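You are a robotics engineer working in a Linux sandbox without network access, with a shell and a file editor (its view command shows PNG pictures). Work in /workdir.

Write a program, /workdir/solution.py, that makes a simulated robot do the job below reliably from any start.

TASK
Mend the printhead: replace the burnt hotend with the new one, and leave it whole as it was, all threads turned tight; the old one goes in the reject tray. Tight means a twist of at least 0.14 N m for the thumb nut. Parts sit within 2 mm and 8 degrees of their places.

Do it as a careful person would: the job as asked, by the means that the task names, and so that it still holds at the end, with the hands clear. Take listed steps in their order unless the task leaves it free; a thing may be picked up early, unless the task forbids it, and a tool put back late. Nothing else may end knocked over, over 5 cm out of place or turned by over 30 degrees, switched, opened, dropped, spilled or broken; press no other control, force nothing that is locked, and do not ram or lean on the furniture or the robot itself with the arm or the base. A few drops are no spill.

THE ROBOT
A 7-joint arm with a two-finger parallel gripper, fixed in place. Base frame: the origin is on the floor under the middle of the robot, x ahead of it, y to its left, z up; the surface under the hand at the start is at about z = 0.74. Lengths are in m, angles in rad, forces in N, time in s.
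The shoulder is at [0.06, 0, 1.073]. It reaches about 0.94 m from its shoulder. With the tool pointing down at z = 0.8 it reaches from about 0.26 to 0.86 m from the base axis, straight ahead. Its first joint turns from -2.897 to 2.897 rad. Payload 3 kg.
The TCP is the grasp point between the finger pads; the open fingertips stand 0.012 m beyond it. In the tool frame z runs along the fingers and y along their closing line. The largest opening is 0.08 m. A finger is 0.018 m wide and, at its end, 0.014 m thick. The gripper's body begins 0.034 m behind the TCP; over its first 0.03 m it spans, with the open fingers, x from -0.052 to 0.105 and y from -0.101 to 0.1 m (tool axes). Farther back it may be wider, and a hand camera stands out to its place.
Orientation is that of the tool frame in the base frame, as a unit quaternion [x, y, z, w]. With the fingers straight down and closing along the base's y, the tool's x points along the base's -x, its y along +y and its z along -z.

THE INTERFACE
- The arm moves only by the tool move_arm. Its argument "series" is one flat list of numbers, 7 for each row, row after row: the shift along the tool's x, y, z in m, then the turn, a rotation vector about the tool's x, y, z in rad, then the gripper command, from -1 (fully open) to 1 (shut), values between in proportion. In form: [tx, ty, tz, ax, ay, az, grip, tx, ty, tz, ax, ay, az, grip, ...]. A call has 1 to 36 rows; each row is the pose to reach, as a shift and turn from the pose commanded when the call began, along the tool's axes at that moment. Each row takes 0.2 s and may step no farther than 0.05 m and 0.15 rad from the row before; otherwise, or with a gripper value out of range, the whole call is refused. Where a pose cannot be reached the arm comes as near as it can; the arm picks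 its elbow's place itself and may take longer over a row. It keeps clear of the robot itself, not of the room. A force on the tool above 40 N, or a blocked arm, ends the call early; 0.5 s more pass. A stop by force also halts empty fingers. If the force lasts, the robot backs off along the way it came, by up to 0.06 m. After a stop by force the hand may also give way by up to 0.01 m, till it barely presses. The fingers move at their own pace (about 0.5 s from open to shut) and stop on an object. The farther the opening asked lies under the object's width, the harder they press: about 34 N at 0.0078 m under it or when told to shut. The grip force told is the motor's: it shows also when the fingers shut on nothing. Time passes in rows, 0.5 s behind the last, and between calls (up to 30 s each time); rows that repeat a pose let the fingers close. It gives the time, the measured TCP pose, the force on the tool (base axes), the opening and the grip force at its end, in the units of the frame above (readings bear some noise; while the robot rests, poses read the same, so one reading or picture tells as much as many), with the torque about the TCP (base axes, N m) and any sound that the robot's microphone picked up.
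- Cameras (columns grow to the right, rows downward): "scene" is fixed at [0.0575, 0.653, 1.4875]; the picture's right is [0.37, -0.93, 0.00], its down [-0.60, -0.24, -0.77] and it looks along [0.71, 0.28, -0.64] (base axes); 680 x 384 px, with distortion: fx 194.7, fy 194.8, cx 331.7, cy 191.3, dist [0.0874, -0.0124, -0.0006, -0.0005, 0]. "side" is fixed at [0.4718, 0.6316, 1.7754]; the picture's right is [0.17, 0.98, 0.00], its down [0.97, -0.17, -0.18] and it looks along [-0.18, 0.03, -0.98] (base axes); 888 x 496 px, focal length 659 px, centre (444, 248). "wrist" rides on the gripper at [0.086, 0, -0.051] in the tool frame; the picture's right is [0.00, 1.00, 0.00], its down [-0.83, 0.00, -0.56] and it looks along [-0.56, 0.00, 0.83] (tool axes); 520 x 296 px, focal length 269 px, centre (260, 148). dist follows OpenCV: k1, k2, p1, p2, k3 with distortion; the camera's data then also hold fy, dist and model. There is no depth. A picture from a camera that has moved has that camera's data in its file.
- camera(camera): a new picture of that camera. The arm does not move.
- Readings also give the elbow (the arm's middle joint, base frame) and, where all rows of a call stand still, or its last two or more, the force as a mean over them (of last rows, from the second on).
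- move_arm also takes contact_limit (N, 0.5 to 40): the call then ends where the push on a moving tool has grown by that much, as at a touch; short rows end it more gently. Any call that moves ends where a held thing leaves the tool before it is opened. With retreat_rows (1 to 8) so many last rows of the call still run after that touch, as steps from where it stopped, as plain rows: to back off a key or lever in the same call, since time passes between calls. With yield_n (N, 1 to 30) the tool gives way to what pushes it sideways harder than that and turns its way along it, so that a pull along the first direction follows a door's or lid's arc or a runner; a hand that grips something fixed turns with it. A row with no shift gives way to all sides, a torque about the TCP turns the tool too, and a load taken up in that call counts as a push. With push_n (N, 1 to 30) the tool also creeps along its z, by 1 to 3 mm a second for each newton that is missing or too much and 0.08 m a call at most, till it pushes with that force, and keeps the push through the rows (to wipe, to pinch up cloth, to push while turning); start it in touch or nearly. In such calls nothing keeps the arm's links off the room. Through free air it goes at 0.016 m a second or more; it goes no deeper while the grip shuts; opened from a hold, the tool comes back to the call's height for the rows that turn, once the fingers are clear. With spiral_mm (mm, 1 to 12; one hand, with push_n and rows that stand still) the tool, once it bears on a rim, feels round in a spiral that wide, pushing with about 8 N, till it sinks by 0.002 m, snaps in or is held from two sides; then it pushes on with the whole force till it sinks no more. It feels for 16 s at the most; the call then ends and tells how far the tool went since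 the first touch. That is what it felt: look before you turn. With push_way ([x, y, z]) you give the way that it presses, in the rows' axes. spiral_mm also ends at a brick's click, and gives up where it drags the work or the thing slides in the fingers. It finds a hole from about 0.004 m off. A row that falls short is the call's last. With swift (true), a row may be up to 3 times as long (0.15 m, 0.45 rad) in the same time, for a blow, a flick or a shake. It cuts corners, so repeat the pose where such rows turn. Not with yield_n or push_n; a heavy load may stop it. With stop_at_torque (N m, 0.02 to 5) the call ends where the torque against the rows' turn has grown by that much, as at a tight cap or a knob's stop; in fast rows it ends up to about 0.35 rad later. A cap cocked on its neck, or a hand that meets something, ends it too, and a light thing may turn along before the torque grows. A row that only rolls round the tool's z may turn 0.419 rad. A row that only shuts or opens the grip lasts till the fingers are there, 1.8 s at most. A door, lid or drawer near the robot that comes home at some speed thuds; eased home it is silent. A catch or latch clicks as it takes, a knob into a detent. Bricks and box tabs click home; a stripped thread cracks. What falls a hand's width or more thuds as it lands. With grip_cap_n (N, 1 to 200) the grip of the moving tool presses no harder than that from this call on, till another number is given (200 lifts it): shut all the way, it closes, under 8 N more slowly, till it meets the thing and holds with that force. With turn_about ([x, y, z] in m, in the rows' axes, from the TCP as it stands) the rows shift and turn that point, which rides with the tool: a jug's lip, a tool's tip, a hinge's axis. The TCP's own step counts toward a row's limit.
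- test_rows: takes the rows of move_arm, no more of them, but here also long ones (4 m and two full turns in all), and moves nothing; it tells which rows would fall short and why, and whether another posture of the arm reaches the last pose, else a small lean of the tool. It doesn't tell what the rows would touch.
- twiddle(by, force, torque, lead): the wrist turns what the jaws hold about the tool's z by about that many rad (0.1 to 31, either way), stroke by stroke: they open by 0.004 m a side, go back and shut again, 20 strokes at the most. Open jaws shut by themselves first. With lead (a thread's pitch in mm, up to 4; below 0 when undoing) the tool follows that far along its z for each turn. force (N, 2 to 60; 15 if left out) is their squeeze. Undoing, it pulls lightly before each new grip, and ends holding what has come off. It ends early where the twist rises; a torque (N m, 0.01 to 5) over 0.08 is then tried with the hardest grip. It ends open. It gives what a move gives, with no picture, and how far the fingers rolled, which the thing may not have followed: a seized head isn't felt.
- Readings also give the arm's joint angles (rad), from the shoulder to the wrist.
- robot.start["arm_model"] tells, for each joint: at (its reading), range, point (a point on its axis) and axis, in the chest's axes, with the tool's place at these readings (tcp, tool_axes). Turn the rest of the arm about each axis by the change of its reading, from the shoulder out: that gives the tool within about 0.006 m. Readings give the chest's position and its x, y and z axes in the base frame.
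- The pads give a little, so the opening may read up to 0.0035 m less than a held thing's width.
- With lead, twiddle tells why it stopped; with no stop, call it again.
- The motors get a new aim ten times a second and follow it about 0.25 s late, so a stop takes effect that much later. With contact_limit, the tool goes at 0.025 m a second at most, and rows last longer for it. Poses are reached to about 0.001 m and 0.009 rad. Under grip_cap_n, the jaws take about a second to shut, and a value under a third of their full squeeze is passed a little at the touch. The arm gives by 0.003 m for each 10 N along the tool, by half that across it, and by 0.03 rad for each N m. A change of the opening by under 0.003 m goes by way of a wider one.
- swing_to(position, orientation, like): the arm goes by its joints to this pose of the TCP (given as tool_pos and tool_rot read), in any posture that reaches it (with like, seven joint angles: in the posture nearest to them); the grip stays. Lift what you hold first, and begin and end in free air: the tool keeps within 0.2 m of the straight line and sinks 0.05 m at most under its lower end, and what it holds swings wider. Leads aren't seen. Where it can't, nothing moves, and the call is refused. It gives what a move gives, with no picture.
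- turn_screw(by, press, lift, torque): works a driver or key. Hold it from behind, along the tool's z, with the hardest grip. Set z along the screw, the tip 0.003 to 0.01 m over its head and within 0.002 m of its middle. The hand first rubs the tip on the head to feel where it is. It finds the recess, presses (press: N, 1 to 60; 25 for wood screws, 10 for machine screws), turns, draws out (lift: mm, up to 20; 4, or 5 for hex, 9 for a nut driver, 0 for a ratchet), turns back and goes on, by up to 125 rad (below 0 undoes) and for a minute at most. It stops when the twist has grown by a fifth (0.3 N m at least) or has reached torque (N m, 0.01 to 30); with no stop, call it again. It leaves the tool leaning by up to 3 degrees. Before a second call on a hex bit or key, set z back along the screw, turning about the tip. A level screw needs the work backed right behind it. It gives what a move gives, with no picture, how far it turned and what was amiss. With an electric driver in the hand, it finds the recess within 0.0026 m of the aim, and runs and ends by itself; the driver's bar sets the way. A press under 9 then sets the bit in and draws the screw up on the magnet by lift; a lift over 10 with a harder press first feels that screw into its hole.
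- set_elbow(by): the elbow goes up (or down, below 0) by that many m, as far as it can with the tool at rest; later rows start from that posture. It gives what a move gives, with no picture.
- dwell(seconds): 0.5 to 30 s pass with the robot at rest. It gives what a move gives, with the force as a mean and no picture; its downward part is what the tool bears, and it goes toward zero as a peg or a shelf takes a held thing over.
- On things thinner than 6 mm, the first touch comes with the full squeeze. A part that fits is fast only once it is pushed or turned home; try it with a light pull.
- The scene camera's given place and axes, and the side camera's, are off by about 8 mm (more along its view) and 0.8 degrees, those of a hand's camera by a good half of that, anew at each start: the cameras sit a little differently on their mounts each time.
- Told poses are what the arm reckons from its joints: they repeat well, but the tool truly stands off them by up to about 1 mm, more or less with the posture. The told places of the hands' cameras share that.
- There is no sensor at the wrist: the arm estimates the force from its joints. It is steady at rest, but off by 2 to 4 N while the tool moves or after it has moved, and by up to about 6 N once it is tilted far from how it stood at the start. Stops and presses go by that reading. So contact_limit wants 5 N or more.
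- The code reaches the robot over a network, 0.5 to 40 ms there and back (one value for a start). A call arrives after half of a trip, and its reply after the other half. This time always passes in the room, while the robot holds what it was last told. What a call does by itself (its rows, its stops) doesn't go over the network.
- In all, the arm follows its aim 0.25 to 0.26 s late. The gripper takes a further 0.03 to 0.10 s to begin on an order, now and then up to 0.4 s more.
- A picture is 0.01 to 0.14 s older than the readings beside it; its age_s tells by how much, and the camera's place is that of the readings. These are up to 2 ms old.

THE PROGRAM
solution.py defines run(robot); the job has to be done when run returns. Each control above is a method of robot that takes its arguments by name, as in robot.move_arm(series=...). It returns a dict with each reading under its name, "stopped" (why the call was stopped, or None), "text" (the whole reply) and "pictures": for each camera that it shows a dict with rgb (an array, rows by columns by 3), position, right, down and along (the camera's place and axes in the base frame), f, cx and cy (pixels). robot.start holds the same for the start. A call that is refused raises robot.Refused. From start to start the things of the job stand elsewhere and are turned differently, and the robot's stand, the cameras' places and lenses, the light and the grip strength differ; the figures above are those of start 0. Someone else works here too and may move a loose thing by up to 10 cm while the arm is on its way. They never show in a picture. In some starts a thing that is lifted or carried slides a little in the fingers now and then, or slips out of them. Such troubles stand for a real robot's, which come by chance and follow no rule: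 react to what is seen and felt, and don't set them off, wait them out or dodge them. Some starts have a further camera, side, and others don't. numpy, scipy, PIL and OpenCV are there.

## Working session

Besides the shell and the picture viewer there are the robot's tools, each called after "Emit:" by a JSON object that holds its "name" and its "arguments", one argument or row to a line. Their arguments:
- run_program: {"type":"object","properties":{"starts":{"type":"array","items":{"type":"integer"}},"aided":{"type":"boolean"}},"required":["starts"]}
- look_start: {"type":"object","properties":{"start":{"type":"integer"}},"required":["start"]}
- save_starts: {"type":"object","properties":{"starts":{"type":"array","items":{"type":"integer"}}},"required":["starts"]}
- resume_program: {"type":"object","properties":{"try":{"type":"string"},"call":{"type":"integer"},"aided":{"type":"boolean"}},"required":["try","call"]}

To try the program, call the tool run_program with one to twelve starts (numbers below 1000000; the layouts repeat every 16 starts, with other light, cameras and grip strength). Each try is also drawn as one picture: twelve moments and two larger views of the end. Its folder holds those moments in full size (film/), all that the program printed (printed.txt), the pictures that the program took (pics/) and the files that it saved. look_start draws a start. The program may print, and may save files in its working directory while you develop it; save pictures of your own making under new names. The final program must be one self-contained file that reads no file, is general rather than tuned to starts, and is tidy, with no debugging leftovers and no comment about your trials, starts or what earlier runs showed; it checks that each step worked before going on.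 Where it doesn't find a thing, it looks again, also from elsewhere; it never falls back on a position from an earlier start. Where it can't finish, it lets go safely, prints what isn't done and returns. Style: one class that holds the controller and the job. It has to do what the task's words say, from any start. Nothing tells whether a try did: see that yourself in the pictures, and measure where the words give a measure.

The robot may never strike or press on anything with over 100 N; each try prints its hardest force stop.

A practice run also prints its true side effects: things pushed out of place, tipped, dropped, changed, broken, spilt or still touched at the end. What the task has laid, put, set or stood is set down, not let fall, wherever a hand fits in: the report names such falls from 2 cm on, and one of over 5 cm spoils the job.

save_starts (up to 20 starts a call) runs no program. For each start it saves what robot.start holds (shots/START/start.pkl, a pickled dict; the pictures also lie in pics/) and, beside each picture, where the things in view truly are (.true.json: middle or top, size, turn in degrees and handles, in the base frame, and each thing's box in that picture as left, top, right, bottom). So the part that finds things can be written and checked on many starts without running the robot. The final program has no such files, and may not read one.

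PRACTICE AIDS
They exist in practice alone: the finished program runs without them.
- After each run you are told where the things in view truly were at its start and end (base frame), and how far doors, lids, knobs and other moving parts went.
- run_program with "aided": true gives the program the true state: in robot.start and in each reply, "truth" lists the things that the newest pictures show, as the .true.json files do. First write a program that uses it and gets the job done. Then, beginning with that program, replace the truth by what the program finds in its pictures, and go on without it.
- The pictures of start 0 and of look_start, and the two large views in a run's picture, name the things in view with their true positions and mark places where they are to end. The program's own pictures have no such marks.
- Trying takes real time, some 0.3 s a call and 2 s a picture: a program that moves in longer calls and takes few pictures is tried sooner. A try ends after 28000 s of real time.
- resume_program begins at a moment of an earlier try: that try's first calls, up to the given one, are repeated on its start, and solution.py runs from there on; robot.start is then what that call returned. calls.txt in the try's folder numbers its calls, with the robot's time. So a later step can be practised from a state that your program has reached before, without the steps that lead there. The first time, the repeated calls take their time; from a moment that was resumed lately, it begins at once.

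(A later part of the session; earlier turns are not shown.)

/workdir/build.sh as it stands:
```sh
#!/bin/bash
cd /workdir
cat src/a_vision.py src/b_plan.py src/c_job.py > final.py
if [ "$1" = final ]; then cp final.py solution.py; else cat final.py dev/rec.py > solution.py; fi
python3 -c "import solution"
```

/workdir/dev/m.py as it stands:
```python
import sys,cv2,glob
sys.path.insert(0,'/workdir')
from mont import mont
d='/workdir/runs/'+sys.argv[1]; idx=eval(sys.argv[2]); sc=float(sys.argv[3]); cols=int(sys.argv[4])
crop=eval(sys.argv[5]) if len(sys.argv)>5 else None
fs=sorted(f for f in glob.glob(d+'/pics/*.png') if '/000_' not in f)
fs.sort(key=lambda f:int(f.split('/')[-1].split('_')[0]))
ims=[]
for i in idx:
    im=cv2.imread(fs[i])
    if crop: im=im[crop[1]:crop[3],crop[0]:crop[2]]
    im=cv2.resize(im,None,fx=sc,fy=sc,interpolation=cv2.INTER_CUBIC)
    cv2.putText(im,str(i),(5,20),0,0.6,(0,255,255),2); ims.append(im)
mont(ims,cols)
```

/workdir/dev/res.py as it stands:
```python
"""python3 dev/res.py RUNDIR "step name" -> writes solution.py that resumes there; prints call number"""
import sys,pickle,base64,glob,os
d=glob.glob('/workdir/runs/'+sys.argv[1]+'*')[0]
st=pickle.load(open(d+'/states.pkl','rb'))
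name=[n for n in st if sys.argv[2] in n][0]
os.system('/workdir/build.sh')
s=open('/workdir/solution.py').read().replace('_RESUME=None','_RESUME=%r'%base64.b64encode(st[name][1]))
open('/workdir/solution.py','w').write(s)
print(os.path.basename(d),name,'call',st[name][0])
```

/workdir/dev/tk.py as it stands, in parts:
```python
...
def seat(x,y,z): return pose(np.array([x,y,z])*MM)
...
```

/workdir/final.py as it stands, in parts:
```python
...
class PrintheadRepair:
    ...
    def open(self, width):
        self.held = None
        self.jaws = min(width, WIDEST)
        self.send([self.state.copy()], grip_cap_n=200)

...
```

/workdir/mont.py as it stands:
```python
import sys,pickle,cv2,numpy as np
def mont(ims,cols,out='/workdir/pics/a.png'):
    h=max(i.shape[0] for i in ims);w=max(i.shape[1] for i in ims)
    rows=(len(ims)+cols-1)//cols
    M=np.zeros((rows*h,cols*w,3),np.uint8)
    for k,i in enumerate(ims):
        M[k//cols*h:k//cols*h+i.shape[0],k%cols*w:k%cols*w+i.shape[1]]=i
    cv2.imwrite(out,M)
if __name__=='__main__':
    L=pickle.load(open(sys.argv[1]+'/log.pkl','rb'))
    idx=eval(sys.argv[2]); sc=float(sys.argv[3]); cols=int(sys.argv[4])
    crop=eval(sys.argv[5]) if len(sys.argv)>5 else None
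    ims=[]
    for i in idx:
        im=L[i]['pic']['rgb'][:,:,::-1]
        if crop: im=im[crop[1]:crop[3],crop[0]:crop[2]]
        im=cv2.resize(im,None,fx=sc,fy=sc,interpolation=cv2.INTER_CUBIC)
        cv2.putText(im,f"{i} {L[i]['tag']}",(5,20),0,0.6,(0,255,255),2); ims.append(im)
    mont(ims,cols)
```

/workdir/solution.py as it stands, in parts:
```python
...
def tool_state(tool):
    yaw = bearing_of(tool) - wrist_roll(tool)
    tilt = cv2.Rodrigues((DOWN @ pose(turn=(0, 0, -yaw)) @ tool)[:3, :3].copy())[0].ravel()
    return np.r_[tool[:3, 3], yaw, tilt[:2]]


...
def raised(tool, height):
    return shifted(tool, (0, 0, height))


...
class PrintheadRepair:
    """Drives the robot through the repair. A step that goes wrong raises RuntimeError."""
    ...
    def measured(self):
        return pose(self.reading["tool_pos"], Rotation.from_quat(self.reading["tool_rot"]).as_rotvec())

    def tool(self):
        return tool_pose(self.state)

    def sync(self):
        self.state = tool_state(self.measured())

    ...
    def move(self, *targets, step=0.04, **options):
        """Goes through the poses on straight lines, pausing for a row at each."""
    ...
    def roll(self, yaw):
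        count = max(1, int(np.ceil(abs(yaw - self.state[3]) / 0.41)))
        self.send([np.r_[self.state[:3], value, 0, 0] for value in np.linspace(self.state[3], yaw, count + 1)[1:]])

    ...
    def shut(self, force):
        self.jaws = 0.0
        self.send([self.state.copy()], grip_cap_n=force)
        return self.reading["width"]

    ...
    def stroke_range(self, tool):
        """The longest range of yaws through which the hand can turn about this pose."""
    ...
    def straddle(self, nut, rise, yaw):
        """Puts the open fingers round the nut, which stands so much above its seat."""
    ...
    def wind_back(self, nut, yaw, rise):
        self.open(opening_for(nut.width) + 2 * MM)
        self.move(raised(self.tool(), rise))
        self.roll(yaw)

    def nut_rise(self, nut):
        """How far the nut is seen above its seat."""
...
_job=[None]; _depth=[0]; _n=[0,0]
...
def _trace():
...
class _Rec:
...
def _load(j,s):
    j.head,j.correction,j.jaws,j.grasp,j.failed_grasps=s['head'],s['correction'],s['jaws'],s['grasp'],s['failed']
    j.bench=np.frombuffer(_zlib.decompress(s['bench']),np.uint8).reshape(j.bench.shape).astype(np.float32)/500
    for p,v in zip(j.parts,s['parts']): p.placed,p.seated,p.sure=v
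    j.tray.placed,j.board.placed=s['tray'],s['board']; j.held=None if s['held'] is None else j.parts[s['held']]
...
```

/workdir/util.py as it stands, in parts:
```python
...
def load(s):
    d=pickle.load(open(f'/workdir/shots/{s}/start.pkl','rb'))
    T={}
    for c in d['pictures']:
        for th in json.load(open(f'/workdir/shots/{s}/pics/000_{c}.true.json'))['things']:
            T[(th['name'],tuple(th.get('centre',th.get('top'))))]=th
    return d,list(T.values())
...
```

```bash
cd /workdir && awk '/==== fit the front thumb nut/{f=1} f' runs/018_start13/trace.txt | grep -E "slipped|# move|plan_grasp|measure\(\) =|shut|plan_placing|inspect" | cut -c1-200 | head -48 | tail -26; python3 dev/m.py 018_start13 "[117,118,119,120,121,122,123,124,128,129,144,145]" 1.0 3 "(0,0,520,296)"
```

```text
      plan_placing(front thumb nut, [120]) = tool([0.2, -115.0, 17.7] yaw -90.0 lean 45.0)
      inspect(front thumb nut) = . in_hand [-1.57, -0.7, -14.51] [177.5, 3.7, -18.3] pic 95
      measure() = tool([0.4, -95.7, 28.8] yaw -59.2 lean 1.5)
    plan_grasp(front thumb nut) = G(tool([0.5, -95.1, 15.5] yaw 90.8 lean 0.3) w21.4 c0.58 False)
        shut(20) = 0.0205
      inspect(front thumb nut) = . in_hand [-0.68, -0.15, -13.81] [-178.3, -2.6, 150.4] pic 100
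      plan_placing(front thumb nut, [120]) = tool([0.1, -115.4, 17.7] yaw -90.0 lean 45.0)
      inspect(front thumb nut) = . in_hand [-0.99, -0.32, -14.07] [-177.8, -2.9, 150.3] pic 101
      measure() = tool([0.5, -99.8, 29.1] yaw -102.0 lean 1.7)
    plan_grasp(front thumb nut) = G(tool([0.5, -99.2, 15.8] yaw 100.5 lean 0.5) w21.2 c0.58 False)
        shut(20) = 0.0208
      inspect(front thumb nut) = . in_hand [-0.72, -0.54, -13.68] [178.2, 3.1, -7.7] pic 106
      plan_placing(front thumb nut, [120]) = tool([0.2, -115.5, 17.7] yaw -90.0 lean 45.0)
      inspect(front thumb nut) = . in_hand [-1.12, -0.31, -13.99] [178.2, 3.9, -7.2] pic 107
      measure() = tool([4.0, -96.0, 29.5] yaw -104.6 lean 1.6)
    plan_grasp(front thumb nut) = G(tool([3.6, -96.9, 16.1] yaw 67.9 lean 10.0) w21.2 c0.78 False)
        shut(20) = 0.0208
      inspect(front thumb nut) = . in_hand [-5.38, 0.3, -12.74] [-172.5, -10.2, 143.2] pic 112
      plan_placing(front thumb nut, [120]) = tool([15.5, -114.4, 19.1] yaw -150.0 lean 45.0)
      inspect(front thumb nut) = . in_hand [-5.51, 0.12, -12.95] [-172.3, -10.0, 142.9] pic 113
      measure() = pose([-7.1, -134.0, 9.0] zxy [-167.3, 82.2, -68.6])
    plan_grasp(front thumb nut) = G(tool([11.9, -121.2, 16.9] yaw -134.1 lean 0.2) w21.4 c0.56 False)
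        shut(20) = 0.0219
      inspect(front thumb nut) = . in_hand [-21.23, -2.29, 13.05] [-51.9, -63.9, 59.5] pic 118
      plan_placing(front thumb nut, [120]) = tool([16.2, -115.8, 27.4] yaw -0.0 lean 46.1)
      inspect(front thumb nut) = . in_hand [-22.27, -2.06, 11.1] [-57.2, -65.1, 64.8] pic 119
```

View /workdir/pics/a.png

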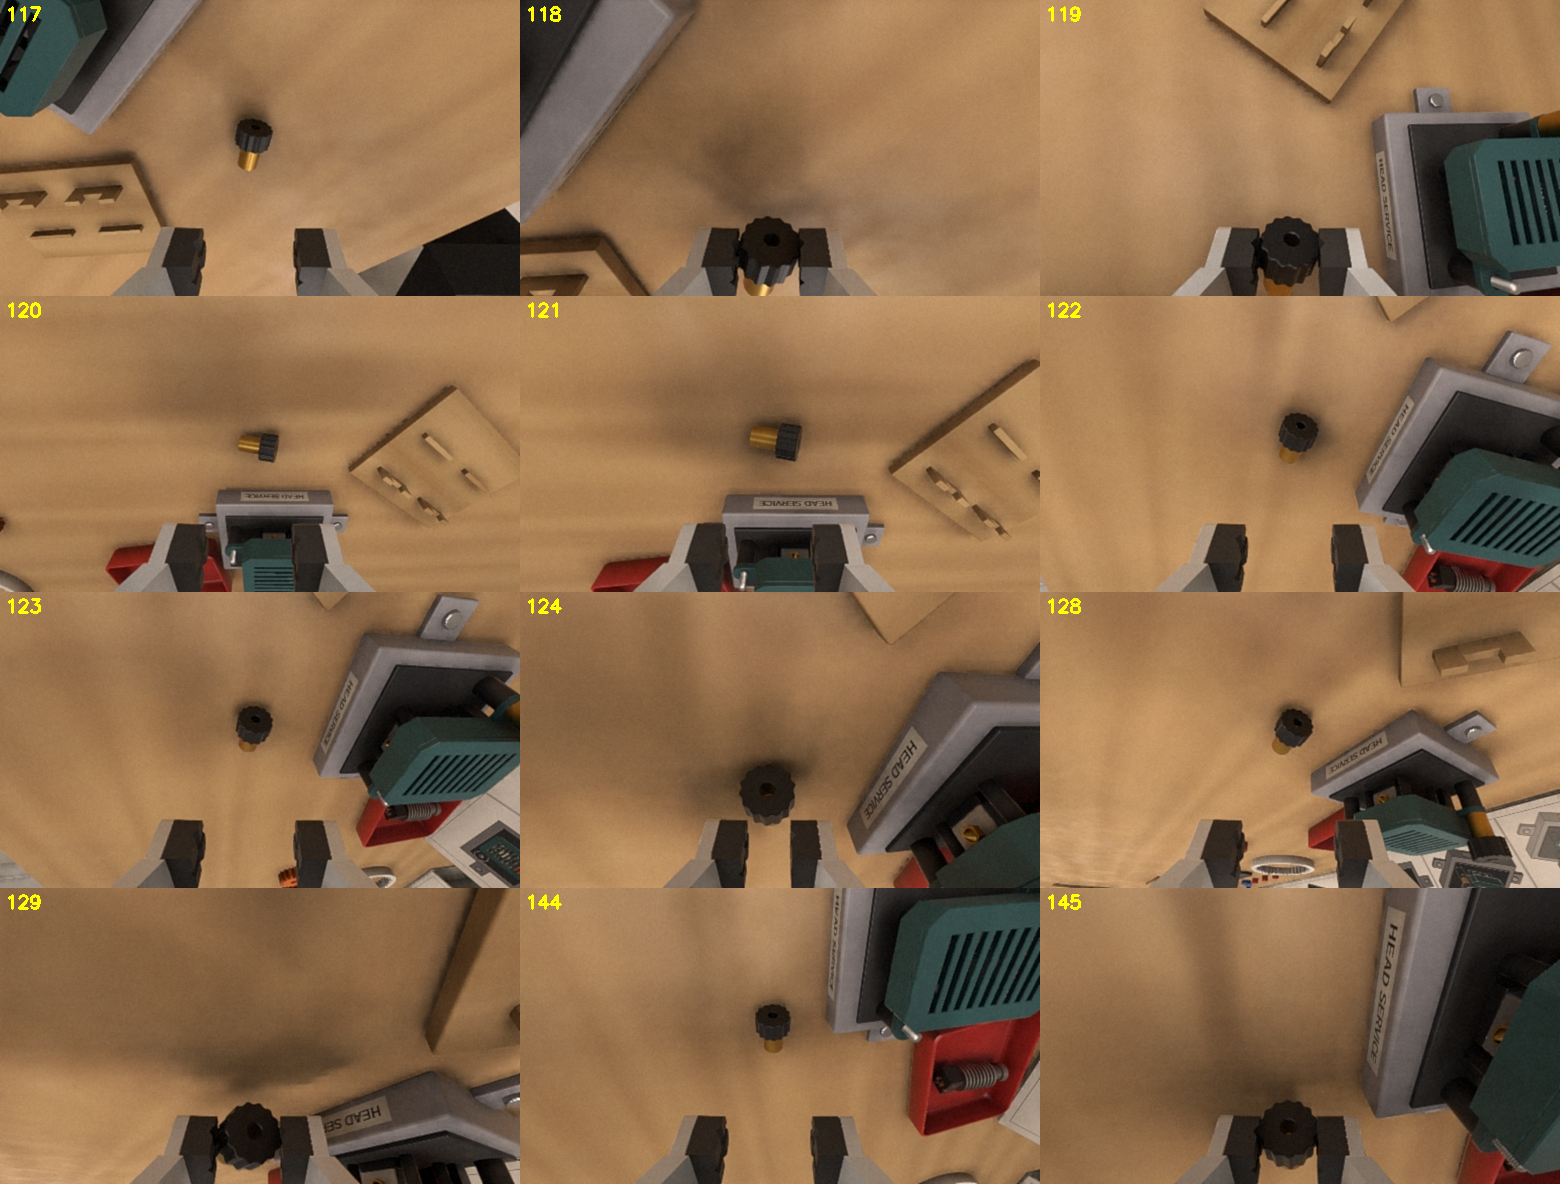

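```bash
cd /workdir && cat dev/x2.py | head -40; python3 - <<'EOF'
import pickle
s=pickle.load(open('shots/0/start.pkl','rb'))
print(s['arm_model'])
EOF
sed -n 420,428p runs/018_start15/calls.txt; awk '/==== put the burnt/{f=1} /==== fit the new/{f=0} f' runs/018_start6/trace.txt | cut -c1-200
```

```text
def run(robot):
    J=PrintheadRepair(robot); J.jaws=0.0228
    top=J.tool(); base=backed(top,-0.0255)
    def orange():
        v=J.picture(); m=(v.labels==ORANGE); m[:, :200]=0; m[:,320:]=0; ys,xs=np.nonzero(m)
        return len(xs),xs.mean().round(1),ys.mean().round(1)
    print('ref',orange())
    # fingertip shape first, on bare bench
    spot=top[:3,3]+top[:3,:3]@np.array([-0.08,0.0,0]); yaw=J.state[3]
    J.move(raised(top,0.05))
    for w,rx,ry in ((0.02,0,0),(0.02,0,15),(0.02,0,30),(0.02,0,38),(0.02,0,44),(0.02,0,50),(0.02,0,-12),(0.02,8,0),(0.02,14,0),(0.02,0,0)):
        J.jaws=w
        T=tool_pose([spot[0],spot[1],0.739,yaw+np.pi/2,rx*DEG,ry*DEG])
        J.move(raised(T,0.06),raised(T,0.024)); t=J.feel(raised(T,0.005)); M=J.measured()
        model=apply(M,finger_points(J.reading['width'],J.reading['width']))[:,2].min()
        print('touch',rx,ry,t,'tcp z',M[2,3].round(4),'model lowest',model.round(4),'w',J.reading['width'],J.reading['contact_force'])
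        J.move(raised(T,0.06))
    J.jaws=0.0228; J.move(raised(top,0.05),top)
    for d in [2.5,-2.5,2,-2,3,-3,2.5,-2.5,1.5,-1.5,2.5,-2.5,1,-1,.5,-.5,0,0,.25,-.25,0,0,.75,-.75,0,0]:
        T=base@pose((d*MM,0,0))
        J.move(backed(T,0.005),step=0.008); J.move(T,step=0.002); w=J.shut(18)
        e=apply(inverse(base),J.measured()[:3,3])*1000
        J.open(0.0228); J.move(top,step=0.008); o=orange(); print(d,e.round(2),w,o)
        if o[0]>3300: print('stuck'); break
{'at': [0.47752, -0.37594, 0.01152, 2.53439, 0.00506, 0.98402, 0.48555], 'range': [[-2.86234, 2.86234], [-1.72788, 1.72788], [-2.86234, 2.86234], [0.10472, 3.03687], [-2.86234, 2.86234], [-0.57596, 3.12414], [-3.64774, 2.07694]], 'point': [[0.06, 0.0, 0.0], [0.06, 0.0, 0.0], [-0.0431, -0.0533, 0.2939], [0.0247, -0.0172, 0.3242], [0.3476, 0.1536, 0.18], [0.3476, 0.1536, 0.18], [0.4254, 0.1946, 0.0729]], 'axis': [[0.0, 0.0, 1.0], [-0.4596, 0.8881, 0.0], [-0.3261, -0.1688, 0.9301], [-0.469, 0.8832, -0.0042], [0.7362, 0.3883, -0.5544], [-0.4666, 0.8845, 0.0], [-0.0006, -0.0004, -1.0]], 'slides': [False, False, False, False, False, False, False], 'tcp': [0.4253, 0.1946, -0.0271], 'tool_axes': [[-1.0, 0.0002, 0.0006], [0.0002, 1.0, -0.0004], [-0.0006, -0.0004, -1.0]]}
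420 667.0 s move_arm
421 669.0 s move_arm
422 670.5 s move_arm
423 671.9 s move_arm
424 672.8 s move_arm
425 673.5 s move_arm
426 675.1 s move_arm
427 678.1 s move_arm
428 678.1 s camera
==== put the burnt hotend in the reject tray call 227 t 369.3
> discard(burnt hotend) call 227
  > find_tray() call 227
    look([0.6009, -0.0039, 0.7484], 0.3, 0.005172) = . pic 30
    recognise(., reject tray, [18], [9], [0.7329, 0.0101, 0.7395], 0.45) = (1.427, pose([13.4, -130.7, -2.6] zxy [-138.5, -0.5, 1.1]))
  plan_grasp(burnt hotend) = G(tool([0.0, -5.0, 45.5] yaw 90.0 lean 0.0) w22.0 c0.00 True)
  > pick(burnt hotend, G(tool([0.0, -5.0, 45.5] yaw 90.0 lean 0.0) w22.0 c0.00 True)) call 230
    > take_hold(burnt hotend, G(tool([0.0, -5.0, 45.5] yaw 90.0 lean 0.0) w22.0 c0.00 True)) call 230
      feel(tool([0.0, -5.0, 51.5] yaw 90.0 lean 0.0), 0.0025) = False err [-0.08, 0.2, 0.4] 0.26 F [0.7, 2.1, -0.6]
      aim(tool([0.0, -5.0, 51.5] yaw 90.0 lean 0.0), 0.0005) = None err [-0.08, 0.2, 0.4] 0.26 F [0.7, 2.1, -0.6]
      feel(tool([0.0, -5.0, 45.5] yaw 90.0 lean 0.0)) = False err [0.12, 0.29, 0.5] 0.17 F [0.9, 1.0, 0.9]
      shut(32) = 0.0207
      refine() = (pose([0.1, -0.3, 47.6] zxy [0.4, 3.5, -0.2]), 0.7256)
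    inspect(burnt hotend) = . in_hand [-5.46, -0.14, 8.66] [-3.6, -0.3, 89.6] pic 31
  > set_down(burnt hotend, [1], <bound method _wrap.<locals>.w of <<run_) call 237
    plan_placing(burnt hotend, [1]) = tool([13.2, -134.5, 21.8] yaw 90.0 lean 5.0)
      refine() = (pose([12.7, -130.4, 47.8] zxy [0.5, -1.0, -0.6]), 0.6984)
    inspect(burnt hotend) = . in_hand [-5.62, -0.01, 8.41] [-3.8, -0.4, 89.6] pic 32
    > check_tray(.) call 239
      best_fit() = (pose([11.7, -129.4, -2.5] zxy [-137.9, -0.5, 1.1]), 0.3924)
    feel(tool([13.2, -134.5, 29.6] yaw 90.0 lean 5.0), 0.0025) = False err [-0.46, -0.13, 0.04] 0.29 F [1.4, -0.2, 0.5]
    feel(tool([13.2, -134.5, 15.6] yaw 90.0 lean 5.0)) = True err [-0.36, 0.47, 10.84] 0.29 F [-0.9, 1.5, 1.6]
      best_fit() = (pose([11.6, -132.8, 17.5] zxy [0.0, -1.0, -0.8]), 0.7251)
    confirm(burnt hotend, .) = True pic 33
    look([0.6001, -0.0021, 0.757], 0.2, 0.005172) = . pic 34
      best_fit() = (pose([11.7, -132.9, 17.5] zxy [0.0, -0.7, -1.0]), 0.8572)
    confirm(burnt hotend, .) = True pic 34
  lies_in_tray(burnt hotend) = False
! discard: it is not seen in the tray
> discard(burnt hotend) call 247
  > find_tray() call 247
    look([0.602, -0.0038, 0.7494], 0.3, 0.005172) = . pic 35
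    recognise(., reject tray, [18], [9], [0.7329, 0.0101, 0.7395], 0.45) = (1.298, pose([14.7, -129.7, -3.0] zxy [-137.5, 0.2, 0.4]))
    look([0.6001, -0.0022, 0.7571], 0.2, -0.2566) = . pic 36
      best_fit() = (pose([10.2, -132.9, 17.5] zxy [-0.3, -0.7, -1.2]), 0.8216)
    confirm(burnt hotend, .) = True pic 36
  lies_in_tray(burnt hotend) = False
  plan_grasp(burnt hotend) = G(tool([9.9, -137.8, 27.1] yaw 89.7 lean 1.4) w22.0 c0.00 True)
  > pick(burnt hotend, G(tool([9.9, -137.8, 27.1] yaw 89.7 lean 1.4) w22.0 c0.00 True)) call 251
    > take_hold(burnt hotend, G(tool([9.9, -137.8, 27.1] yaw 89.7 lean 1.4) w22.0 c0.00 True)) call 251
        best_fit() = (pose([11.5, -132.2, 17.5] zxy [-0.0, -0.7, -1.6]), 0.8258)
      confirm(burnt hotend, .) = True pic 37
      feel(tool([11.1, -137.0, 33.1] yaw 90.0 lean 1.7), 0.0025) = False err [-0.13, 0.29, -0.01] 0.17 F [0.5, 0.2, -0.2]
      aim(tool([11.1, -137.0, 33.1] yaw 90.0 lean 1.7), 0.0005) = None err [-0.13, 0.29, -0.01] 0.17 F [0.5, 0.2, -0.2]
      feel(tool([11.2, -137.1, 27.1] yaw 90.0 lean 1.7)) = False err [-0.29, 0.36, 0.39] 0.17 F [0.7, -0.5, -0.3]
      shut(32) = 0.0204
      refine() = (pose([11.3, -130.3, 26.0] zxy [0.2, 0.0, -7.0]), 0.5939)
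      refine() = (pose([11.3, -128.6, 30.0] zxy [1.1, 25.3, -2.7]), 0.3009)
      refine() = (pose([11.0, -128.2, 28.5] zxy [1.0, 11.2, -5.6]), 0.4792)
      refine() = (pose([11.1, -128.3, 27.6] zxy [0.0, -0.9, -6.3]), 0.4212)
      refine() = (pose([11.2, -128.0, 27.0] zxy [-0.2, -10.6, -0.9]), 0.4791)
      refine() = (pose([11.5, -128.6, 25.1] zxy [-0.8, -25.0, -2.0]), 0.4894)
      refine() = (pose([11.6, -128.5, 26.9] zxy [1.5, 23.7, -3.9]), 0.3347)
      refine() = (pose([11.6, -128.5, 23.9] zxy [1.2, 9.3, -6.1]), 0.3423)
      refine() = (pose([11.6, -129.0, 24.5] zxy [-0.1, -0.3, -8.0]), 0.659)
      refine() = (pose([11.4, -127.1, 21.4] zxy [0.0, -12.6, 0.1]), 0.4843)
      refine() = (pose([11.8, -129.3, 21.5] zxy [-2.1, -25.6, -4.6]), 0.4983)
      refine() = (pose([11.3, -130.9, 29.8] zxy [2.6, 26.9, -6.1]), 0.3363)
      refine() = (pose([11.0, -130.9, 29.7] zxy [2.2, 17.1, -8.7]), 0.3596)
      refine() = (pose([11.3, -130.3, 26.0] zxy [0.2, 0.0, -7.0]), 0.5939)
      refine() = (pose([11.5, -132.3, 26.3] zxy [-0.5, -13.5, -2.0]), 0.4161)
      refine() = (pose([11.6, -131.8, 24.7] zxy [-2.0, -24.8, -4.6]), 0.4266)
      refine() = (pose([11.8, -132.2, 25.9] zxy [2.0, 27.0, -4.8]), 0.251)
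      refine() = (pose([11.5, -130.9, 24.2] zxy [1.3, 10.7, -5.7]), 0.2947)
      refine() = (pose([11.7, -131.9, 23.0] zxy [-0.2, -0.2, -6.4]), 0.3734)
      refine() = (pose([11.5, -131.2, 21.7] zxy [-0.9, -13.1, -4.6]), 0.5647)
      refine() = (pose([11.6, -134.2, 22.3] zxy [-1.8, -25.8, -4.0]), 0.3291)
      refine() = (pose([11.1, -135.7, 29.7] zxy [0.2, 25.5, -0.7]), 0.183)
      refine() = (pose([10.9, -135.1, 27.8] zxy [0.8, 12.2, -4.6]), 0.2866)
      refine() = (pose([11.0, -134.8, 27.9] zxy [-0.1, -0.4, -0.5]), 0.3224)
      refine() = (pose([11.6, -134.5, 25.2] zxy [-0.8, -11.7, -3.0]), 0.4814)
      refine() = (pose([11.6, -135.0, 24.3] zxy [-1.8, -23.8, -4.2]), 0.454)
      refine() = (pose([11.4, -136.7, 25.9] zxy [0.3, 23.0, -0.9]), 0.1259)
      refine() = (pose([11.3, -135.9, 24.1] zxy [0.1, 13.1, -0.8]), 0.2309)
      refine() = (pose([11.6, -135.5, 23.3] zxy [-0.3, -1.0, -6.8]), 0.3961)
      refine() = (pose([11.5, -135.2, 21.3] zxy [-1.2, -12.1, -4.8]), 0.4278)
      refine() = (pose([11.7, -136.0, 21.0] zxy [-1.5, -25.0, -3.4]), 0.3138)
    inspect(burnt hotend) = . in_hand [-4.59, 0.14, 9.98] [-0.6, -5.4, 89.8] pic 38
  > set_down(burnt hotend, [1], <bound method _wrap.<locals>.w of <<run_) call 260
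    plan_placing(burnt hotend, [1]) = tool([15.7, -133.4, 22.1] yaw 90.0 lean 5.0)
      refine() = (pose([14.3, -127.8, 45.2] zxy [0.3, 0.9, -1.4]), 0.5816)
      refine() = (pose([14.7, -127.6, 49.2] zxy [-1.1, 18.2, -0.7]), 0.3528)
      refine() = (pose([14.2, -126.7, 46.8] zxy [0.2, 7.4, -2.2]), 0.5126)
      refine() = (pose([14.1, -126.6, 48.0] zxy [0.3, 1.9, -2.2]), 0.48)
      refine() = (pose([14.0, -125.7, 46.2] zxy [1.5, -10.6, 1.8]), 0.3702)
      refine() = (pose([13.9, -126.3, 44.8] zxy [2.9, -23.7, 1.2]), 0.4168)
      refine() = (pose([13.9, -124.3, 44.8] zxy [-0.9, 24.4, -2.4]), 0.2977)
      refine() = (pose([14.0, -124.2, 44.2] zxy [-0.4, 16.5, -2.8]), 0.3056)
      refine() = (pose([14.1, -126.8, 43.3] zxy [0.5, -1.0, -2.6]), 0.7079)
      refine() = (pose([13.5, -125.4, 41.5] zxy [1.8, -11.5, 1.2]), 0.445)
      refine() = (pose([13.6, -125.2, 40.3] zxy [1.6, -23.1, -1.8]), 0.4299)
      refine() = (pose([14.9, -128.9, 49.6] zxy [-0.6, 26.8, -3.1]), 0.3115)
      refine() = (pose([14.5, -128.4, 48.5] zxy [-0.3, 13.5, -3.0]), 0.4126)
      refine() = (pose([14.3, -127.8, 45.2] zxy [0.3, 0.9, -1.4]), 0.5816)
      refine() = (pose([13.9, -128.0, 44.7] zxy [1.4, -11.9, 0.3]), 0.4175)
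      refine() = (pose([13.9, -130.2, 44.5] zxy [2.4, -24.3, -0.2]), 0.4573)
      refine() = (pose([14.1, -130.6, 44.1] zxy [0.1, 23.7, -4.7]), 0.1597)
      refine() = (pose([14.3, -130.3, 44.4] zxy [-0.0, 9.8, -2.2]), 0.2819)
      refine() = (pose([13.9, -130.2, 42.9] zxy [0.5, 0.1, -0.9]), 0.3389)
      refine() = (pose([13.8, -128.0, 40.6] zxy [1.1, -11.6, -1.6]), 0.6169)
      refine() = (pose([13.5, -128.2, 39.7] zxy [2.2, -22.1, -0.3]), 0.4245)
      refine() = (pose([14.7, -134.7, 50.4] zxy [-3.1, 26.3, 2.6]), 0.2101)
      refine() = (pose([14.3, -132.5, 47.4] zxy [-1.2, 13.4, 1.2]), 0.2521)
      refine() = (pose([14.2, -129.0, 45.8] zxy [0.2, 3.7, -1.4]), 0.3886)
      refine() = (pose([14.0, -130.3, 43.3] zxy [1.2, -10.9, -1.1]), 0.4688)
      refine() = (pose([14.2, -133.1, 43.7] zxy [2.1, -23.4, -0.9]), 0.4097)
      refine() = (pose([14.3, -135.3, 45.5] zxy [-1.2, 22.5, -1.2]), 0.1246)
      refine() = (pose([14.2, -134.9, 44.1] zxy [-0.8, 12.6, 0.1]), 0.2819)
      refine() = (pose([14.0, -132.8, 42.3] zxy [0.3, -0.8, -1.9]), 0.4153)
      refine() = (pose([13.8, -131.0, 39.8] zxy [1.0, -10.5, -0.8]), 0.4399)
      refine() = (pose([13.5, -130.7, 37.9] zxy [1.8, -23.0, -1.2]), 0.493)
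    inspect(burnt hotend) = . in_hand [-5.0, -0.1, 11.66] [0.7, -7.7, 89.5] pic 39
    > check_tray(.) call 262
      best_fit() = (pose([12.9, -127.7, -2.6] zxy [-137.9, 0.2, 0.4]), 0.3407)
    feel(tool([15.7, -133.4, 31.8] yaw 90.0 lean 5.0), 0.0025) = False err [-0.53, -0.45, 0.02] 0.37 F [0.9, 0.4, 0.4]
    feel(tool([15.7, -133.4, 17.8] yaw 90.0 lean 5.0)) = True err [-0.23, -0.05, 9.92] 0.37 F [0.7, 1.6, 1.7]
      best_fit() = (pose([17.7, -124.9, 16.1] zxy [-0.1, -1.0, -2.5]), 0.3513)
    confirm(burnt hotend, .) = False pic 40
    look([0.6044, -0.005, 0.7556], 0.2, 0.005172) = . pic 41
      best_fit() = (pose([18.2, -128.5, 16.1] zxy [0.5, -0.4, -2.6]), 0.7633)
    confirm(burnt hotend, .) = True pic 41
  lies_in_tray(burnt hotend) = True
```

```bash
cd /workdir && cat > dev/x3.py <<'EOF'

def run(robot):
    import base64,pickle
    _trace(); r=_Rec(robot); J=_job[0]=PrintheadRepair(r)
    n,s=pickle.loads(base64.b64decode(_RESUME)); _load(J,s)
    nut=J.nuts[1]; nut.seated=nut.sure=True; nut.placed=J.head@nut.seat; J.held=None; J.jaws=r.start['width']
    def truth():
        t=[x for x in J.robot.camera(camera='wrist')['truth'] if 'nut' in x['name']]
        return [(x.get('middle'),x.get('turn')) if 'middle' in x else x for x in t]
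    first,last=J.stroke_range(J.head@nut.seat@nut.grip)
    rise=J.nut_rise(nut); print('rise',rise,truth())
    def show(tag): print(tag,'t',J.reading['time'],'yaw',round(tool_state(J.measured())[3],3),'cmd',round(J.state[3],3),'M',J.reading['moment'],'F',J.reading['contact_force'],'w',J.reading['width'],J.reading['gripper_force'],J.reading['stopped'])
    def turn(total,step,tq):
        n=int(round(abs(total)/step)); ser=[]
        for k in range(1,n+1): ser+=[0,0,0,0,0,float(total*k/n),1.0]
        J.reading=J.robot.move_arm(series=ser,**({'stop_at_torque':tq} if tq else {})); J.sync()
        return J.reading['stopped']
    J.straddle(nut,rise,last); show('straddled')
    for stroke in range(4):
        J.shut(200); show('shut')
        stopped=None
        for k in range(4):
            stopped=turn(1.2,0.2,0.12); show('turn')
            if stopped: break
        if stopped: break
        J.wind_back(nut,last,-0.0004); show('back')
    print(J.reading['text']); print(truth())
    J.reading=J.robot.dwell(seconds=0.5); show('dwell')
    J.wind_back(nut,last,0); show('back'); J.shut(200); show('shut')
    for k in range(10):
        turn(0.06,0.03,None); show('step'); 
        if k%3==2: print(truth())
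    J.wind_back(nut,last,0); show('back'); J.shut(200); show('shut'); print(truth())
    turn(1.2,0.1,0.22); show('again'); print(truth())
    J.open(0.034); J.move(raised(J.tool(),0.025),step=0.008)
    print('rise',J.nut_rise(nut),truth())
EOF
python3 dev/res.py 018_start15 "fit the rear" && cat dev/x3.py >> solution.py
```

```text
018_start15 fit the rear thumb nut call 358
```

Emit:
{"name": "resume_program", "arguments": {
  "try": "018_start15",
  "call": 426,
  "aided": true
}}

```text
start 15: the program ran to its end; ended at 727 s after 44 calls; force stops 0; side effects: none; picture: runs/019_start15/film.png
truly, at the start (base frame, m): new hotend middle [0.437, 0.669, 0.751], turned -123.0 degrees; hotend clamp middle [0.526, 0.611, 0.783], turned -45.0 degrees; cooling fan middle [0.506, 0.591, 0.792], turned -45.0 degrees; slatted cowl middle [0.511, 0.596, 0.791], turned -45.0 degrees; thumb nut middle [0.503, 0.637, 0.8], turned -45.0 degrees; thumb nut middle [0.52, 0.555, 0.8], turned -45.0 degrees; head tray top [0.631, 0.469, 0.744], turned -149.0 degrees
truly, at the end (base frame, m): new hotend middle [0.511, 0.596, 0.776], turned -45.0 degrees; hotend clamp middle [0.526, 0.611, 0.783], turned -45.0 degrees; cooling fan middle [0.507, 0.591, 0.792], turned -45.0 degrees; slatted cowl middle [0.511, 0.597, 0.791], turned -45.0 degrees; thumb nut middle [0.503, 0.637, 0.801], turned 143.0 degrees; thumb nut middle [0.43, 0.515, 0.754], turned -171.0 degrees; burnt hotend middle [0.628, 0.469, 0.755], turned 15.0 degrees; head tray top [0.631, 0.469, 0.744], turned -149.0 degrees; hotend rest middle [0.433, 0.75, 0.752], turned -17.0 degrees; reject tray middle [0.631, 0.469, 0.752], turned -149.0 degrees; printhead leaflet middle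 [0.763, 0.802, 0.873], turned -48.0 degrees; planet gear middle [0.711, 0.378, 0.747], turned -11.0 degrees; planet gear middle [0.774, 0.336, 0.747], turned -28.0 degrees; ring gear middle [0.866, 0.421, 0.747], turned -45.0 degrees
e': [0.43, 0.515, 0.754], 'size': [0.022, 0.022, 0.029], 'yaw': -171.0, 'tilt': 0, 'foot_top_z': [0.74, 0.769]}]
step t 708.0 yaw 3.923 cmd 3.923 M [0.17, -0.16, 0.04] F [-4.2, -3.6, 0.9] w 0.0205 34.6 None
step t 708.9 yaw 3.865 cmd 3.865 M [0.15, -0.08, -0.06] F [-3.5, -3.1, 0.1] w 0.0205 34.9 None
step t 709.9 yaw 3.802 cmd 3.802 M [0.08, -0.13, -0.07] F [-4.8, -2.3, 0.0] w 0.0205 35.0 None
[{'name': 'thumb nut', 'centre': [0.503, 0.637, 0.801], 'size': [0.022, 0.022, 0.029], 'yaw': -135.0, 'tilt': 0, 'foot_top_z': [0.787, 0.816]}, {'name': 'thumb nut', 'centre': [0.43, 0.515, 0.754], 'size': [0.022, 0.022, 0.029], 'yaw': -171.0, 'tilt': 0, 'foot_top_z': [0.74, 0.769]}]
step t 710.8 yaw 3.743 cmd 3.743 M [0.21, -0.14, -0.09] F [-2.7, 0.0, -0.2] w 0.0205 34.9 None
step t 711.8 yaw 3.682 cmd 3.682 M [0.05, 0.13, -0.08] F [-1.7, 2.7, 0.0] w 0.0205 35.2 None
step t 712.7 yaw 3.62 cmd 3.62 M [0.09, -0.02, -0.07] F [-2.4, 1.8, 0.3] w 0.0205 34.8 None
[{'name': 'thumb nut', 'centre': [0.503, 0.637, 0.801], 'size': [0.022, 0.022, 0.029], 'yaw': -145.0, 'tilt': 0, 'foot_top_z': [0.787, 0.816]}, {'name': 'thumb nut', 'centre': [0.43, 0.515, 0.754], 'size': [0.022, 0.022, 0.029], 'yaw': -171.0, 'tilt': 0, 'foot_top_z': [0.74, 0.769]}]
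step t 713.7 yaw 3.565 cmd 3.565 M [0.06, -0.11, -0.14] F [-4.7, 1.5, -0.1] w 0.0205 35.3 None
back t 716.5 yaw 4.164 cmd 4.164 M [0.14, 0.05, 0.16] F [0.0, -0.9, -0.2] w 0.0345 0.1 None
shut t 717.5 yaw 4.164 cmd 4.164 M [0.11, 0.01, 0.14] F [-1.7, 0.8, 1.3] w 0.0207 34.9 None
[{'name': 'thumb nut', 'centre': [0.503, 0.637, 0.801], 'size': [0.022, 0.022, 0.029], 'yaw': -148.0, 'tilt': 0, 'foot_top_z': [0.787, 0.816]}, {'name': 'thumb nut', 'centre': [0.43, 0.515, 0.754], 'size': [0.022, 0.022, 0.029], 'yaw': -171.0, 'tilt': 0, 'foot_top_z': [0.74, 0.769]}]
again t 720.4 yaw 2.961 cmd 2.961 M [0.02, 0.06, 0.13] F [-0.7, 1.1, 0.6] w 0.0207 35.2 None
[{'name': 'thumb nut', 'centre': [0.503, 0.637, 0.801], 'size': [0.022, 0.022, 0.029], 'yaw': 143.0, 'tilt': 0, 'foot_top_z': [0.787, 0.816]}, {'name': 'thumb nut', 'centre': [0.43, 0.515, 0.754], 'size': [0.022, 0.022, 0.029], 'yaw': -171.0, 'tilt': 0, 'foot_top_z': [0.74, 0.769]}]
rise 0.00014089816834672586 [{'name': 'thumb nut', 'centre': [0.503, 0.637, 0.801], 'size': [0.022, 0.022, 0.029], 'yaw': 143.0, 'tilt': 0, 'foot_top_z': [0.787, 0.816]}, {'name': 'thumb nut', 'centre': [0.43, 0.515, 0.754], 'size': [0.022, 0.022, 0.029], 'yaw': -171.0, 'tilt': 0, 'foot_top_z': [0.74, 0.769]}]
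```

```bash
cd /workdir && sed -e "s/'size'[^]]*], //g; s/, 'tilt'[^}]*}/}/g; s/'name': 'thumb nut', //g" runs/019_start15/printed.txt | cut -c1-220
```

```text
rise 0.00036034728482015055 [{'centre': [0.503, 0.637, 0.802], 'yaw': -48.0}, {'centre': [0.43, 0.515, 0.754], 'yaw': -171.0}]
straddled t 696.2 yaw 4.166 cmd 4.164 M [0.06, -0.05, 0.07] F [0.2, -1.3, 0.3] w 0.0338 0.1 None
shut t 697.1 yaw 4.166 cmd 4.164 M [0.07, -0.02, 0.05] F [-0.1, -1.5, -0.3] w 0.0202 35.1 None
turn t 699.1 yaw 2.997 cmd 2.997 M [-0.09, 0.22, 0.22] F [1.8, -0.2, -1.3] w 0.0202 34.8 stopped in row 6: the torque grew by the amount asked; the commanded pose is now the measured one
time: 699.1
tool_pos: [0.5034, 0.6371, 0.8165]
tool_rot: [0.997, -0.072, -0.002, -0.001]
contact_force: [1.8, -0.2, -1.3]
moment: [-0.09, 0.22, 0.22]
width: 0.0202
gripper_force: 34.8
joint angles: [0.719, 1.122, 0.421, 1.03, -0.429, 1.068, -1.868]
elbow: [0.2759, 0.2352, 1.142]
joints allow a turn about the tool's z of: [4.189, -1.92]
chest position: [0.0, -0.0001, 1.073]
chest axes: [[1.0, 0.0, 0.0], [0.0, 1.0, 0.0], [0.0, 0.0, 1.0]]
stopped in row 6: the torque grew by the amount asked; the commanded pose is now the measured one
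[{'centre': [0.503, 0.637, 0.801], 'yaw': -115.0}, {'centre': [0.43, 0.515, 0.754], 'yaw': -171.0}]
dwell t 700.2 yaw 2.997 cmd 2.997 M [-0.04, 0.2, 0.21] F [2.1, -1.0, -1.0] w 0.0202 35.4 None
back t 703.2 yaw 4.173 cmd 4.164 M [0.04, 0.09, 0.11] F [0.9, -0.7, -0.1] w 0.0343 0.1 None
shut t 704.2 yaw 4.161 cmd 4.164 M [0.03, 0.14, 0.17] F [-1.8, 0.4, 1.4] w 0.0205 34.9 None
step t 705.1 yaw 4.102 cmd 4.102 M [0.04, -0.06, 0.02] F [-4.3, -2.4, 0.8] w 0.0205 34.9 None
step t 706.0 yaw 4.042 cmd 4.042 M [-0.02, -0.33, -0.01] F [-5.7, -1.6, 0.3] w 0.0205 34.8 None
step t 707.0 yaw 3.982 cmd 3.982 M [0.06, -0.25, 0.03] F [-5.3, -1.4, -0.3] w 0.0205 34.6 None
[{'centre': [0.503, 0.637, 0.801], 'yaw': -125.0}, {'centre': [0.43, 0.515, 0.754], 'yaw': -171.0}]
step t 708.0 yaw 3.923 cmd 3.923 M [0.17, -0.16, 0.04] F [-4.2, -3.6, 0.9] w 0.0205 34.6 None
step t 708.9 yaw 3.865 cmd 3.865 M [0.15, -0.08, -0.06] F [-3.5, -3.1, 0.1] w 0.0205 34.9 None
step t 709.9 yaw 3.802 cmd 3.802 M [0.08, -0.13, -0.07] F [-4.8, -2.3, 0.0] w 0.0205 35.0 None
[{'centre': [0.503, 0.637, 0.801], 'yaw': -135.0}, {'centre': [0.43, 0.515, 0.754], 'yaw': -171.0}]
step t 710.8 yaw 3.743 cmd 3.743 M [0.21, -0.14, -0.09] F [-2.7, 0.0, -0.2] w 0.0205 34.9 None
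step t 711.8 yaw 3.682 cmd 3.682 M [0.05, 0.13, -0.08] F [-1.7, 2.7, 0.0] w 0.0205 35.2 None
step t 712.7 yaw 3.62 cmd 3.62 M [0.09, -0.02, -0.07] F [-2.4, 1.8, 0.3] w 0.0205 34.8 None
[{'centre': [0.503, 0.637, 0.801], 'yaw': -145.0}, {'centre': [0.43, 0.515, 0.754], 'yaw': -171.0}]
step t 713.7 yaw 3.565 cmd 3.565 M [0.06, -0.11, -0.14] F [-4.7, 1.5, -0.1] w 0.0205 35.3 None
back t 716.5 yaw 4.164 cmd 4.164 M [0.14, 0.05, 0.16] F [0.0, -0.9, -0.2] w 0.0345 0.1 None
shut t 717.5 yaw 4.164 cmd 4.164 M [0.11, 0.01, 0.14] F [-1.7, 0.8, 1.3] w 0.0207 34.9 None
[{'centre': [0.503, 0.637, 0.801], 'yaw': -148.0}, {'centre': [0.43, 0.515, 0.754], 'yaw': -171.0}]
again t 720.4 yaw 2.961 cmd 2.961 M [0.02, 0.06, 0.13] F [-0.7, 1.1, 0.6] w 0.0207 35.2 None
[{'centre': [0.503, 0.637, 0.801], 'yaw': 143.0}, {'centre': [0.43, 0.515, 0.754], 'yaw': -171.0}]
rise 0.00014089816834672586 [{'centre': [0.503, 0.637, 0.801], 'yaw': 143.0}, {'centre': [0.43, 0.515, 0.754], 'yaw': -171.0}]
```

```bash
cd /workdir && python3 - <<'EOF'
s=open('dev/x3.py').read()
a=s.index("    J.straddle(nut,rise,last)")
s=s[:a]+'''    J.straddle(nut,rise,last)
    def yaw(): return [(x['centre'][2],x['yaw']) for x in J.robot.camera(camera='wrist')['truth'] if 'nut' in x['name']][0]
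    def mz(): return J.reading['moment'][2]
    for k in range(4):
        J.shut(16); out=[(mz(),J.reading['width'])]
        for q in range(4): J.roll(J.state[3]-1.15); out.append((mz(),J.reading['width']))
        J.open(0.034); print('run',out,mz(),yaw()); J.wind_back(nut,last,-0.0004*(k<2))
    for force in (12,20,26,200,200):
        J.shut(force); out=[(mz(),J.reading['width'])]; g=J.reading['gripper_force']
        for q in range(6): turn(0.13,0.065,None); out.append((mz(),J.reading['width']))
        J.open(0.034); print('force',force,g,out,'open',mz(),yaw())
    J.wind_back(nut,last,0)
    for force,tq in ((200,0.25),(200,0.3),(200,0.35),(200,0.3),(26,0.25),(26,0.25)):
        J.shut(force); m0=mz(); y0=J.state[3]; st=turn(0.7,0.05,tq); m1=mz()
        J.open(0.034); print('stop',force,tq,bool(st),round(y0-J.state[3],2),m0,m1,'open',mz(),yaw())
    J.move(raised(J.tool(),0.025),step=0.008)
'''
open('dev/x3.py','w').write(s)
EOF
python3 dev/res.py 018_start15 "fit the rear" && cat dev/x3.py >> solution.py
```

```text
018_start15 fit the rear thumb nut call 358
```

Emit:
{"name": "resume_program", "arguments": {
  "try": "018_start15",
  "call": 426,
  "aided": true
}}

```text
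start 15: the program ran to its end; ended at 810 s after 129 calls; force stops 0; side effects: none; picture: runs/020_start15/film.png
truly, at the start (base frame, m): new hotend middle [0.437, 0.669, 0.751], turned -123.0 degrees; hotend clamp middle [0.526, 0.611, 0.783], turned -45.0 degrees; cooling fan middle [0.506, 0.591, 0.792], turned -45.0 degrees; slatted cowl middle [0.511, 0.596, 0.791], turned -45.0 degrees; thumb nut middle [0.503, 0.637, 0.8], turned -45.0 degrees; thumb nut middle [0.52, 0.555, 0.8], turned -45.0 degrees; head tray top [0.631, 0.469, 0.744], turned -149.0 degrees
truly, at the end (base frame, m): hotend clamp middle [0.526, 0.611, 0.783], turned -45.0 degrees; cooling fan middle [0.507, 0.591, 0.792], turned -45.0 degrees; slatted cowl middle [0.511, 0.597, 0.791], turned -45.0 degrees; thumb nut middle [0.503, 0.637, 0.8], turned 134.0 degrees; thumb nut middle [0.43, 0.515, 0.754], turned -171.0 degrees; burnt hotend middle [0.628, 0.469, 0.755], turned 15.0 degrees; head tray top [0.631, 0.469, 0.744], turned -149.0 degrees; hotend rest middle [0.433, 0.75, 0.752], turned -17.0 degrees; reject tray middle [0.631, 0.469, 0.752], turned -149.0 degrees; printhead leaflet middle [0.763, 0.802, 0.873], turned -48.0 degrees; planet gear middle [0.711, 0.378, 0.747], turned -11.0 degrees; planet gear middle [0.774, 0.336, 0.747], turned -28.0 degrees; ring gear middle [0.866, 0.421, 0.747], turned -45.0 degrees
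rise 0.0005272780027580914 [{'name': 'thumb nut', 'centre': [0.503, 0.637, 0.802], 'size': [0.022, 0.022, 0.029], 'yaw': -48.0, 'tilt': 0, 'foot_top_z': [0.787, 0.816]}, {'name': 'thumb nut', 'centre': [0.43, 0.515, 0.754], 'size': [0.022, 0.022, 0.029], 'yaw': -171.0, 'tilt': 0, 'foot_top_z': [0.74, 0.769]}]
run [(-0.05, 0.0207), (0.03, 0.0207), (0.02, 0.0207), (-0.01, 0.0207), (0.08, 0.0207)] -0.02 (0.801, 49.0)
run [(-0.03, 0.0207), (0.02, 0.0207), (0.13, 0.0207), (-0.15, 0.0207), (-0.08, 0.0209)] -0.05 (0.8, 164.0)
run [(0.11, 0.0207), (-0.06, 0.0209), (-0.02, 0.0207), (0.14, 0.0207), (0.24, 0.0209)] 0.06 (0.8, 147.0)
run [(-0.05, 0.0212), (0.1, 0.0209), (-0.08, 0.0209), (0.07, 0.0207), (0.16, 0.0207)] 0.12 (0.8, 144.0)
force 12 10.1 [(0.23, 0.0214), (0.29, 0.0214), (-0.06, 0.0209), (0.0, 0.0209), (0.11, 0.0214), (-0.01, 0.0214), (0.03, 0.0212)] open -0.01 (0.8, 144.0)
force 20 17.0 [(-0.05, 0.0207), (0.11, 0.0207), (0.21, 0.0209), (-0.01, 0.0212), (0.03, 0.0209), (0.33, 0.0207), (0.21, 0.0209)] open 0.02 (0.8, 143.0)
force 26 21.1 [(0.15, 0.0209), (0.15, 0.0212), (-0.03, 0.0209), (0.26, 0.0207), (0.22, 0.0209), (0.2, 0.0212), (0.02, 0.0209)] open -0.16 (0.8, 142.0)
force 200 35.1 [(-0.1, 0.0207), (0.18, 0.0205), (0.3, 0.0205), (0.21, 0.0207), (0.28, 0.0207), (-0.03, 0.0205), (0.37, 0.0202)] open -0.01 (0.8, 138.0)
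force 200 35.1 [(0.06, 0.0202), (0.17, 0.0207), (0.17, 0.0207), (0.21, 0.0205), (0.57, 0.0202), (0.38, 0.0207), (0.21, 0.0207)] open -0.05 (0.8, 136.0)
stop 200 0.25 True 0.01 0.1 0.03 open 0.03 (0.8, 136.0)
stop 200 0.3 True 0.0 0.11 -0.04 open 0.06 (0.8, 136.0)
stop 200 0.35 True 0.02 0.1 0.09 open 0.11 (0.8, 136.0)
stop 200 0.3 True 0.01 -0.01 -0.22 open -0.02 (0.8, 134.0)
stop 26 0.25 True 0.01 0.01 0.03 open 0.05 (0.8, 134.0)
stop 26 0.25 True 0.01 0.05 0.04 open 0.05 (0.8, 134.0)
```

```bash
cd /workdir; tail -n +2 runs/020_start15/printed.txt | cut -c1-250; grep "#" runs/020_start15/trace.txt | cut -c1-200
```

```text
run [(-0.05, 0.0207), (0.03, 0.0207), (0.02, 0.0207), (-0.01, 0.0207), (0.08, 0.0207)] -0.02 (0.801, 49.0)
run [(-0.03, 0.0207), (0.02, 0.0207), (0.13, 0.0207), (-0.15, 0.0207), (-0.08, 0.0209)] -0.05 (0.8, 164.0)
run [(0.11, 0.0207), (-0.06, 0.0209), (-0.02, 0.0207), (0.14, 0.0207), (0.24, 0.0209)] 0.06 (0.8, 147.0)
run [(-0.05, 0.0212), (0.1, 0.0209), (-0.08, 0.0209), (0.07, 0.0207), (0.16, 0.0207)] 0.12 (0.8, 144.0)
force 12 10.1 [(0.23, 0.0214), (0.29, 0.0214), (-0.06, 0.0209), (0.0, 0.0209), (0.11, 0.0214), (-0.01, 0.0214), (0.03, 0.0212)] open -0.01 (0.8, 144.0)
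force 20 17.0 [(-0.05, 0.0207), (0.11, 0.0207), (0.21, 0.0209), (-0.01, 0.0212), (0.03, 0.0209), (0.33, 0.0207), (0.21, 0.0209)] open 0.02 (0.8, 143.0)
force 26 21.1 [(0.15, 0.0209), (0.15, 0.0212), (-0.03, 0.0209), (0.26, 0.0207), (0.22, 0.0209), (0.2, 0.0212), (0.02, 0.0209)] open -0.16 (0.8, 142.0)
force 200 35.1 [(-0.1, 0.0207), (0.18, 0.0205), (0.3, 0.0205), (0.21, 0.0207), (0.28, 0.0207), (-0.03, 0.0205), (0.37, 0.0202)] open -0.01 (0.8, 138.0)
force 200 35.1 [(0.06, 0.0202), (0.17, 0.0207), (0.17, 0.0207), (0.21, 0.0205), (0.57, 0.0202), (0.38, 0.0207), (0.21, 0.0207)] open -0.05 (0.8, 136.0)
stop 200 0.25 True 0.01 0.1 0.03 open 0.03 (0.8, 136.0)
stop 200 0.3 True 0.0 0.11 -0.04 open 0.06 (0.8, 136.0)
stop 200 0.35 True 0.02 0.1 0.09 open 0.11 (0.8, 136.0)
stop 200 0.3 True 0.01 -0.01 -0.22 open -0.02 (0.8, 134.0)
stop 26 0.25 True 0.01 0.01 0.03 open 0.05 (0.8, 134.0)
stop 26 0.25 True 0.01 0.05 0.04 open 0.05 (0.8, 134.0)
# move_arm call 106 t 793.2 w 0.0205 ['stopped in row 2: the torque grew by the amount asked; the commanded pose is now the measured one']
# move_arm call 110 t 796.0 w 0.0205 ['stopped in row 2: the torque grew by the amount asked; the commanded pose is now the measured one']
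# move_arm call 114 t 798.9 w 0.0205 ['stopped in row 3: the torque grew by the amount asked; the commanded pose is now the measured one']
# move_arm call 118 t 801.6 w 0.0202 ['stopped in row 2: the torque grew by the amount asked; the commanded pose is now the measured one']
# move_arm call 122 t 804.9 w 0.0205 ['stopped in row 2: the torque grew by the amount asked; the commanded pose is now the measured one']
# move_arm call 126 t 807.9 w 0.0205 ['stopped in row 2: the torque grew by the amount asked; the commanded pose is now the measured one']
```

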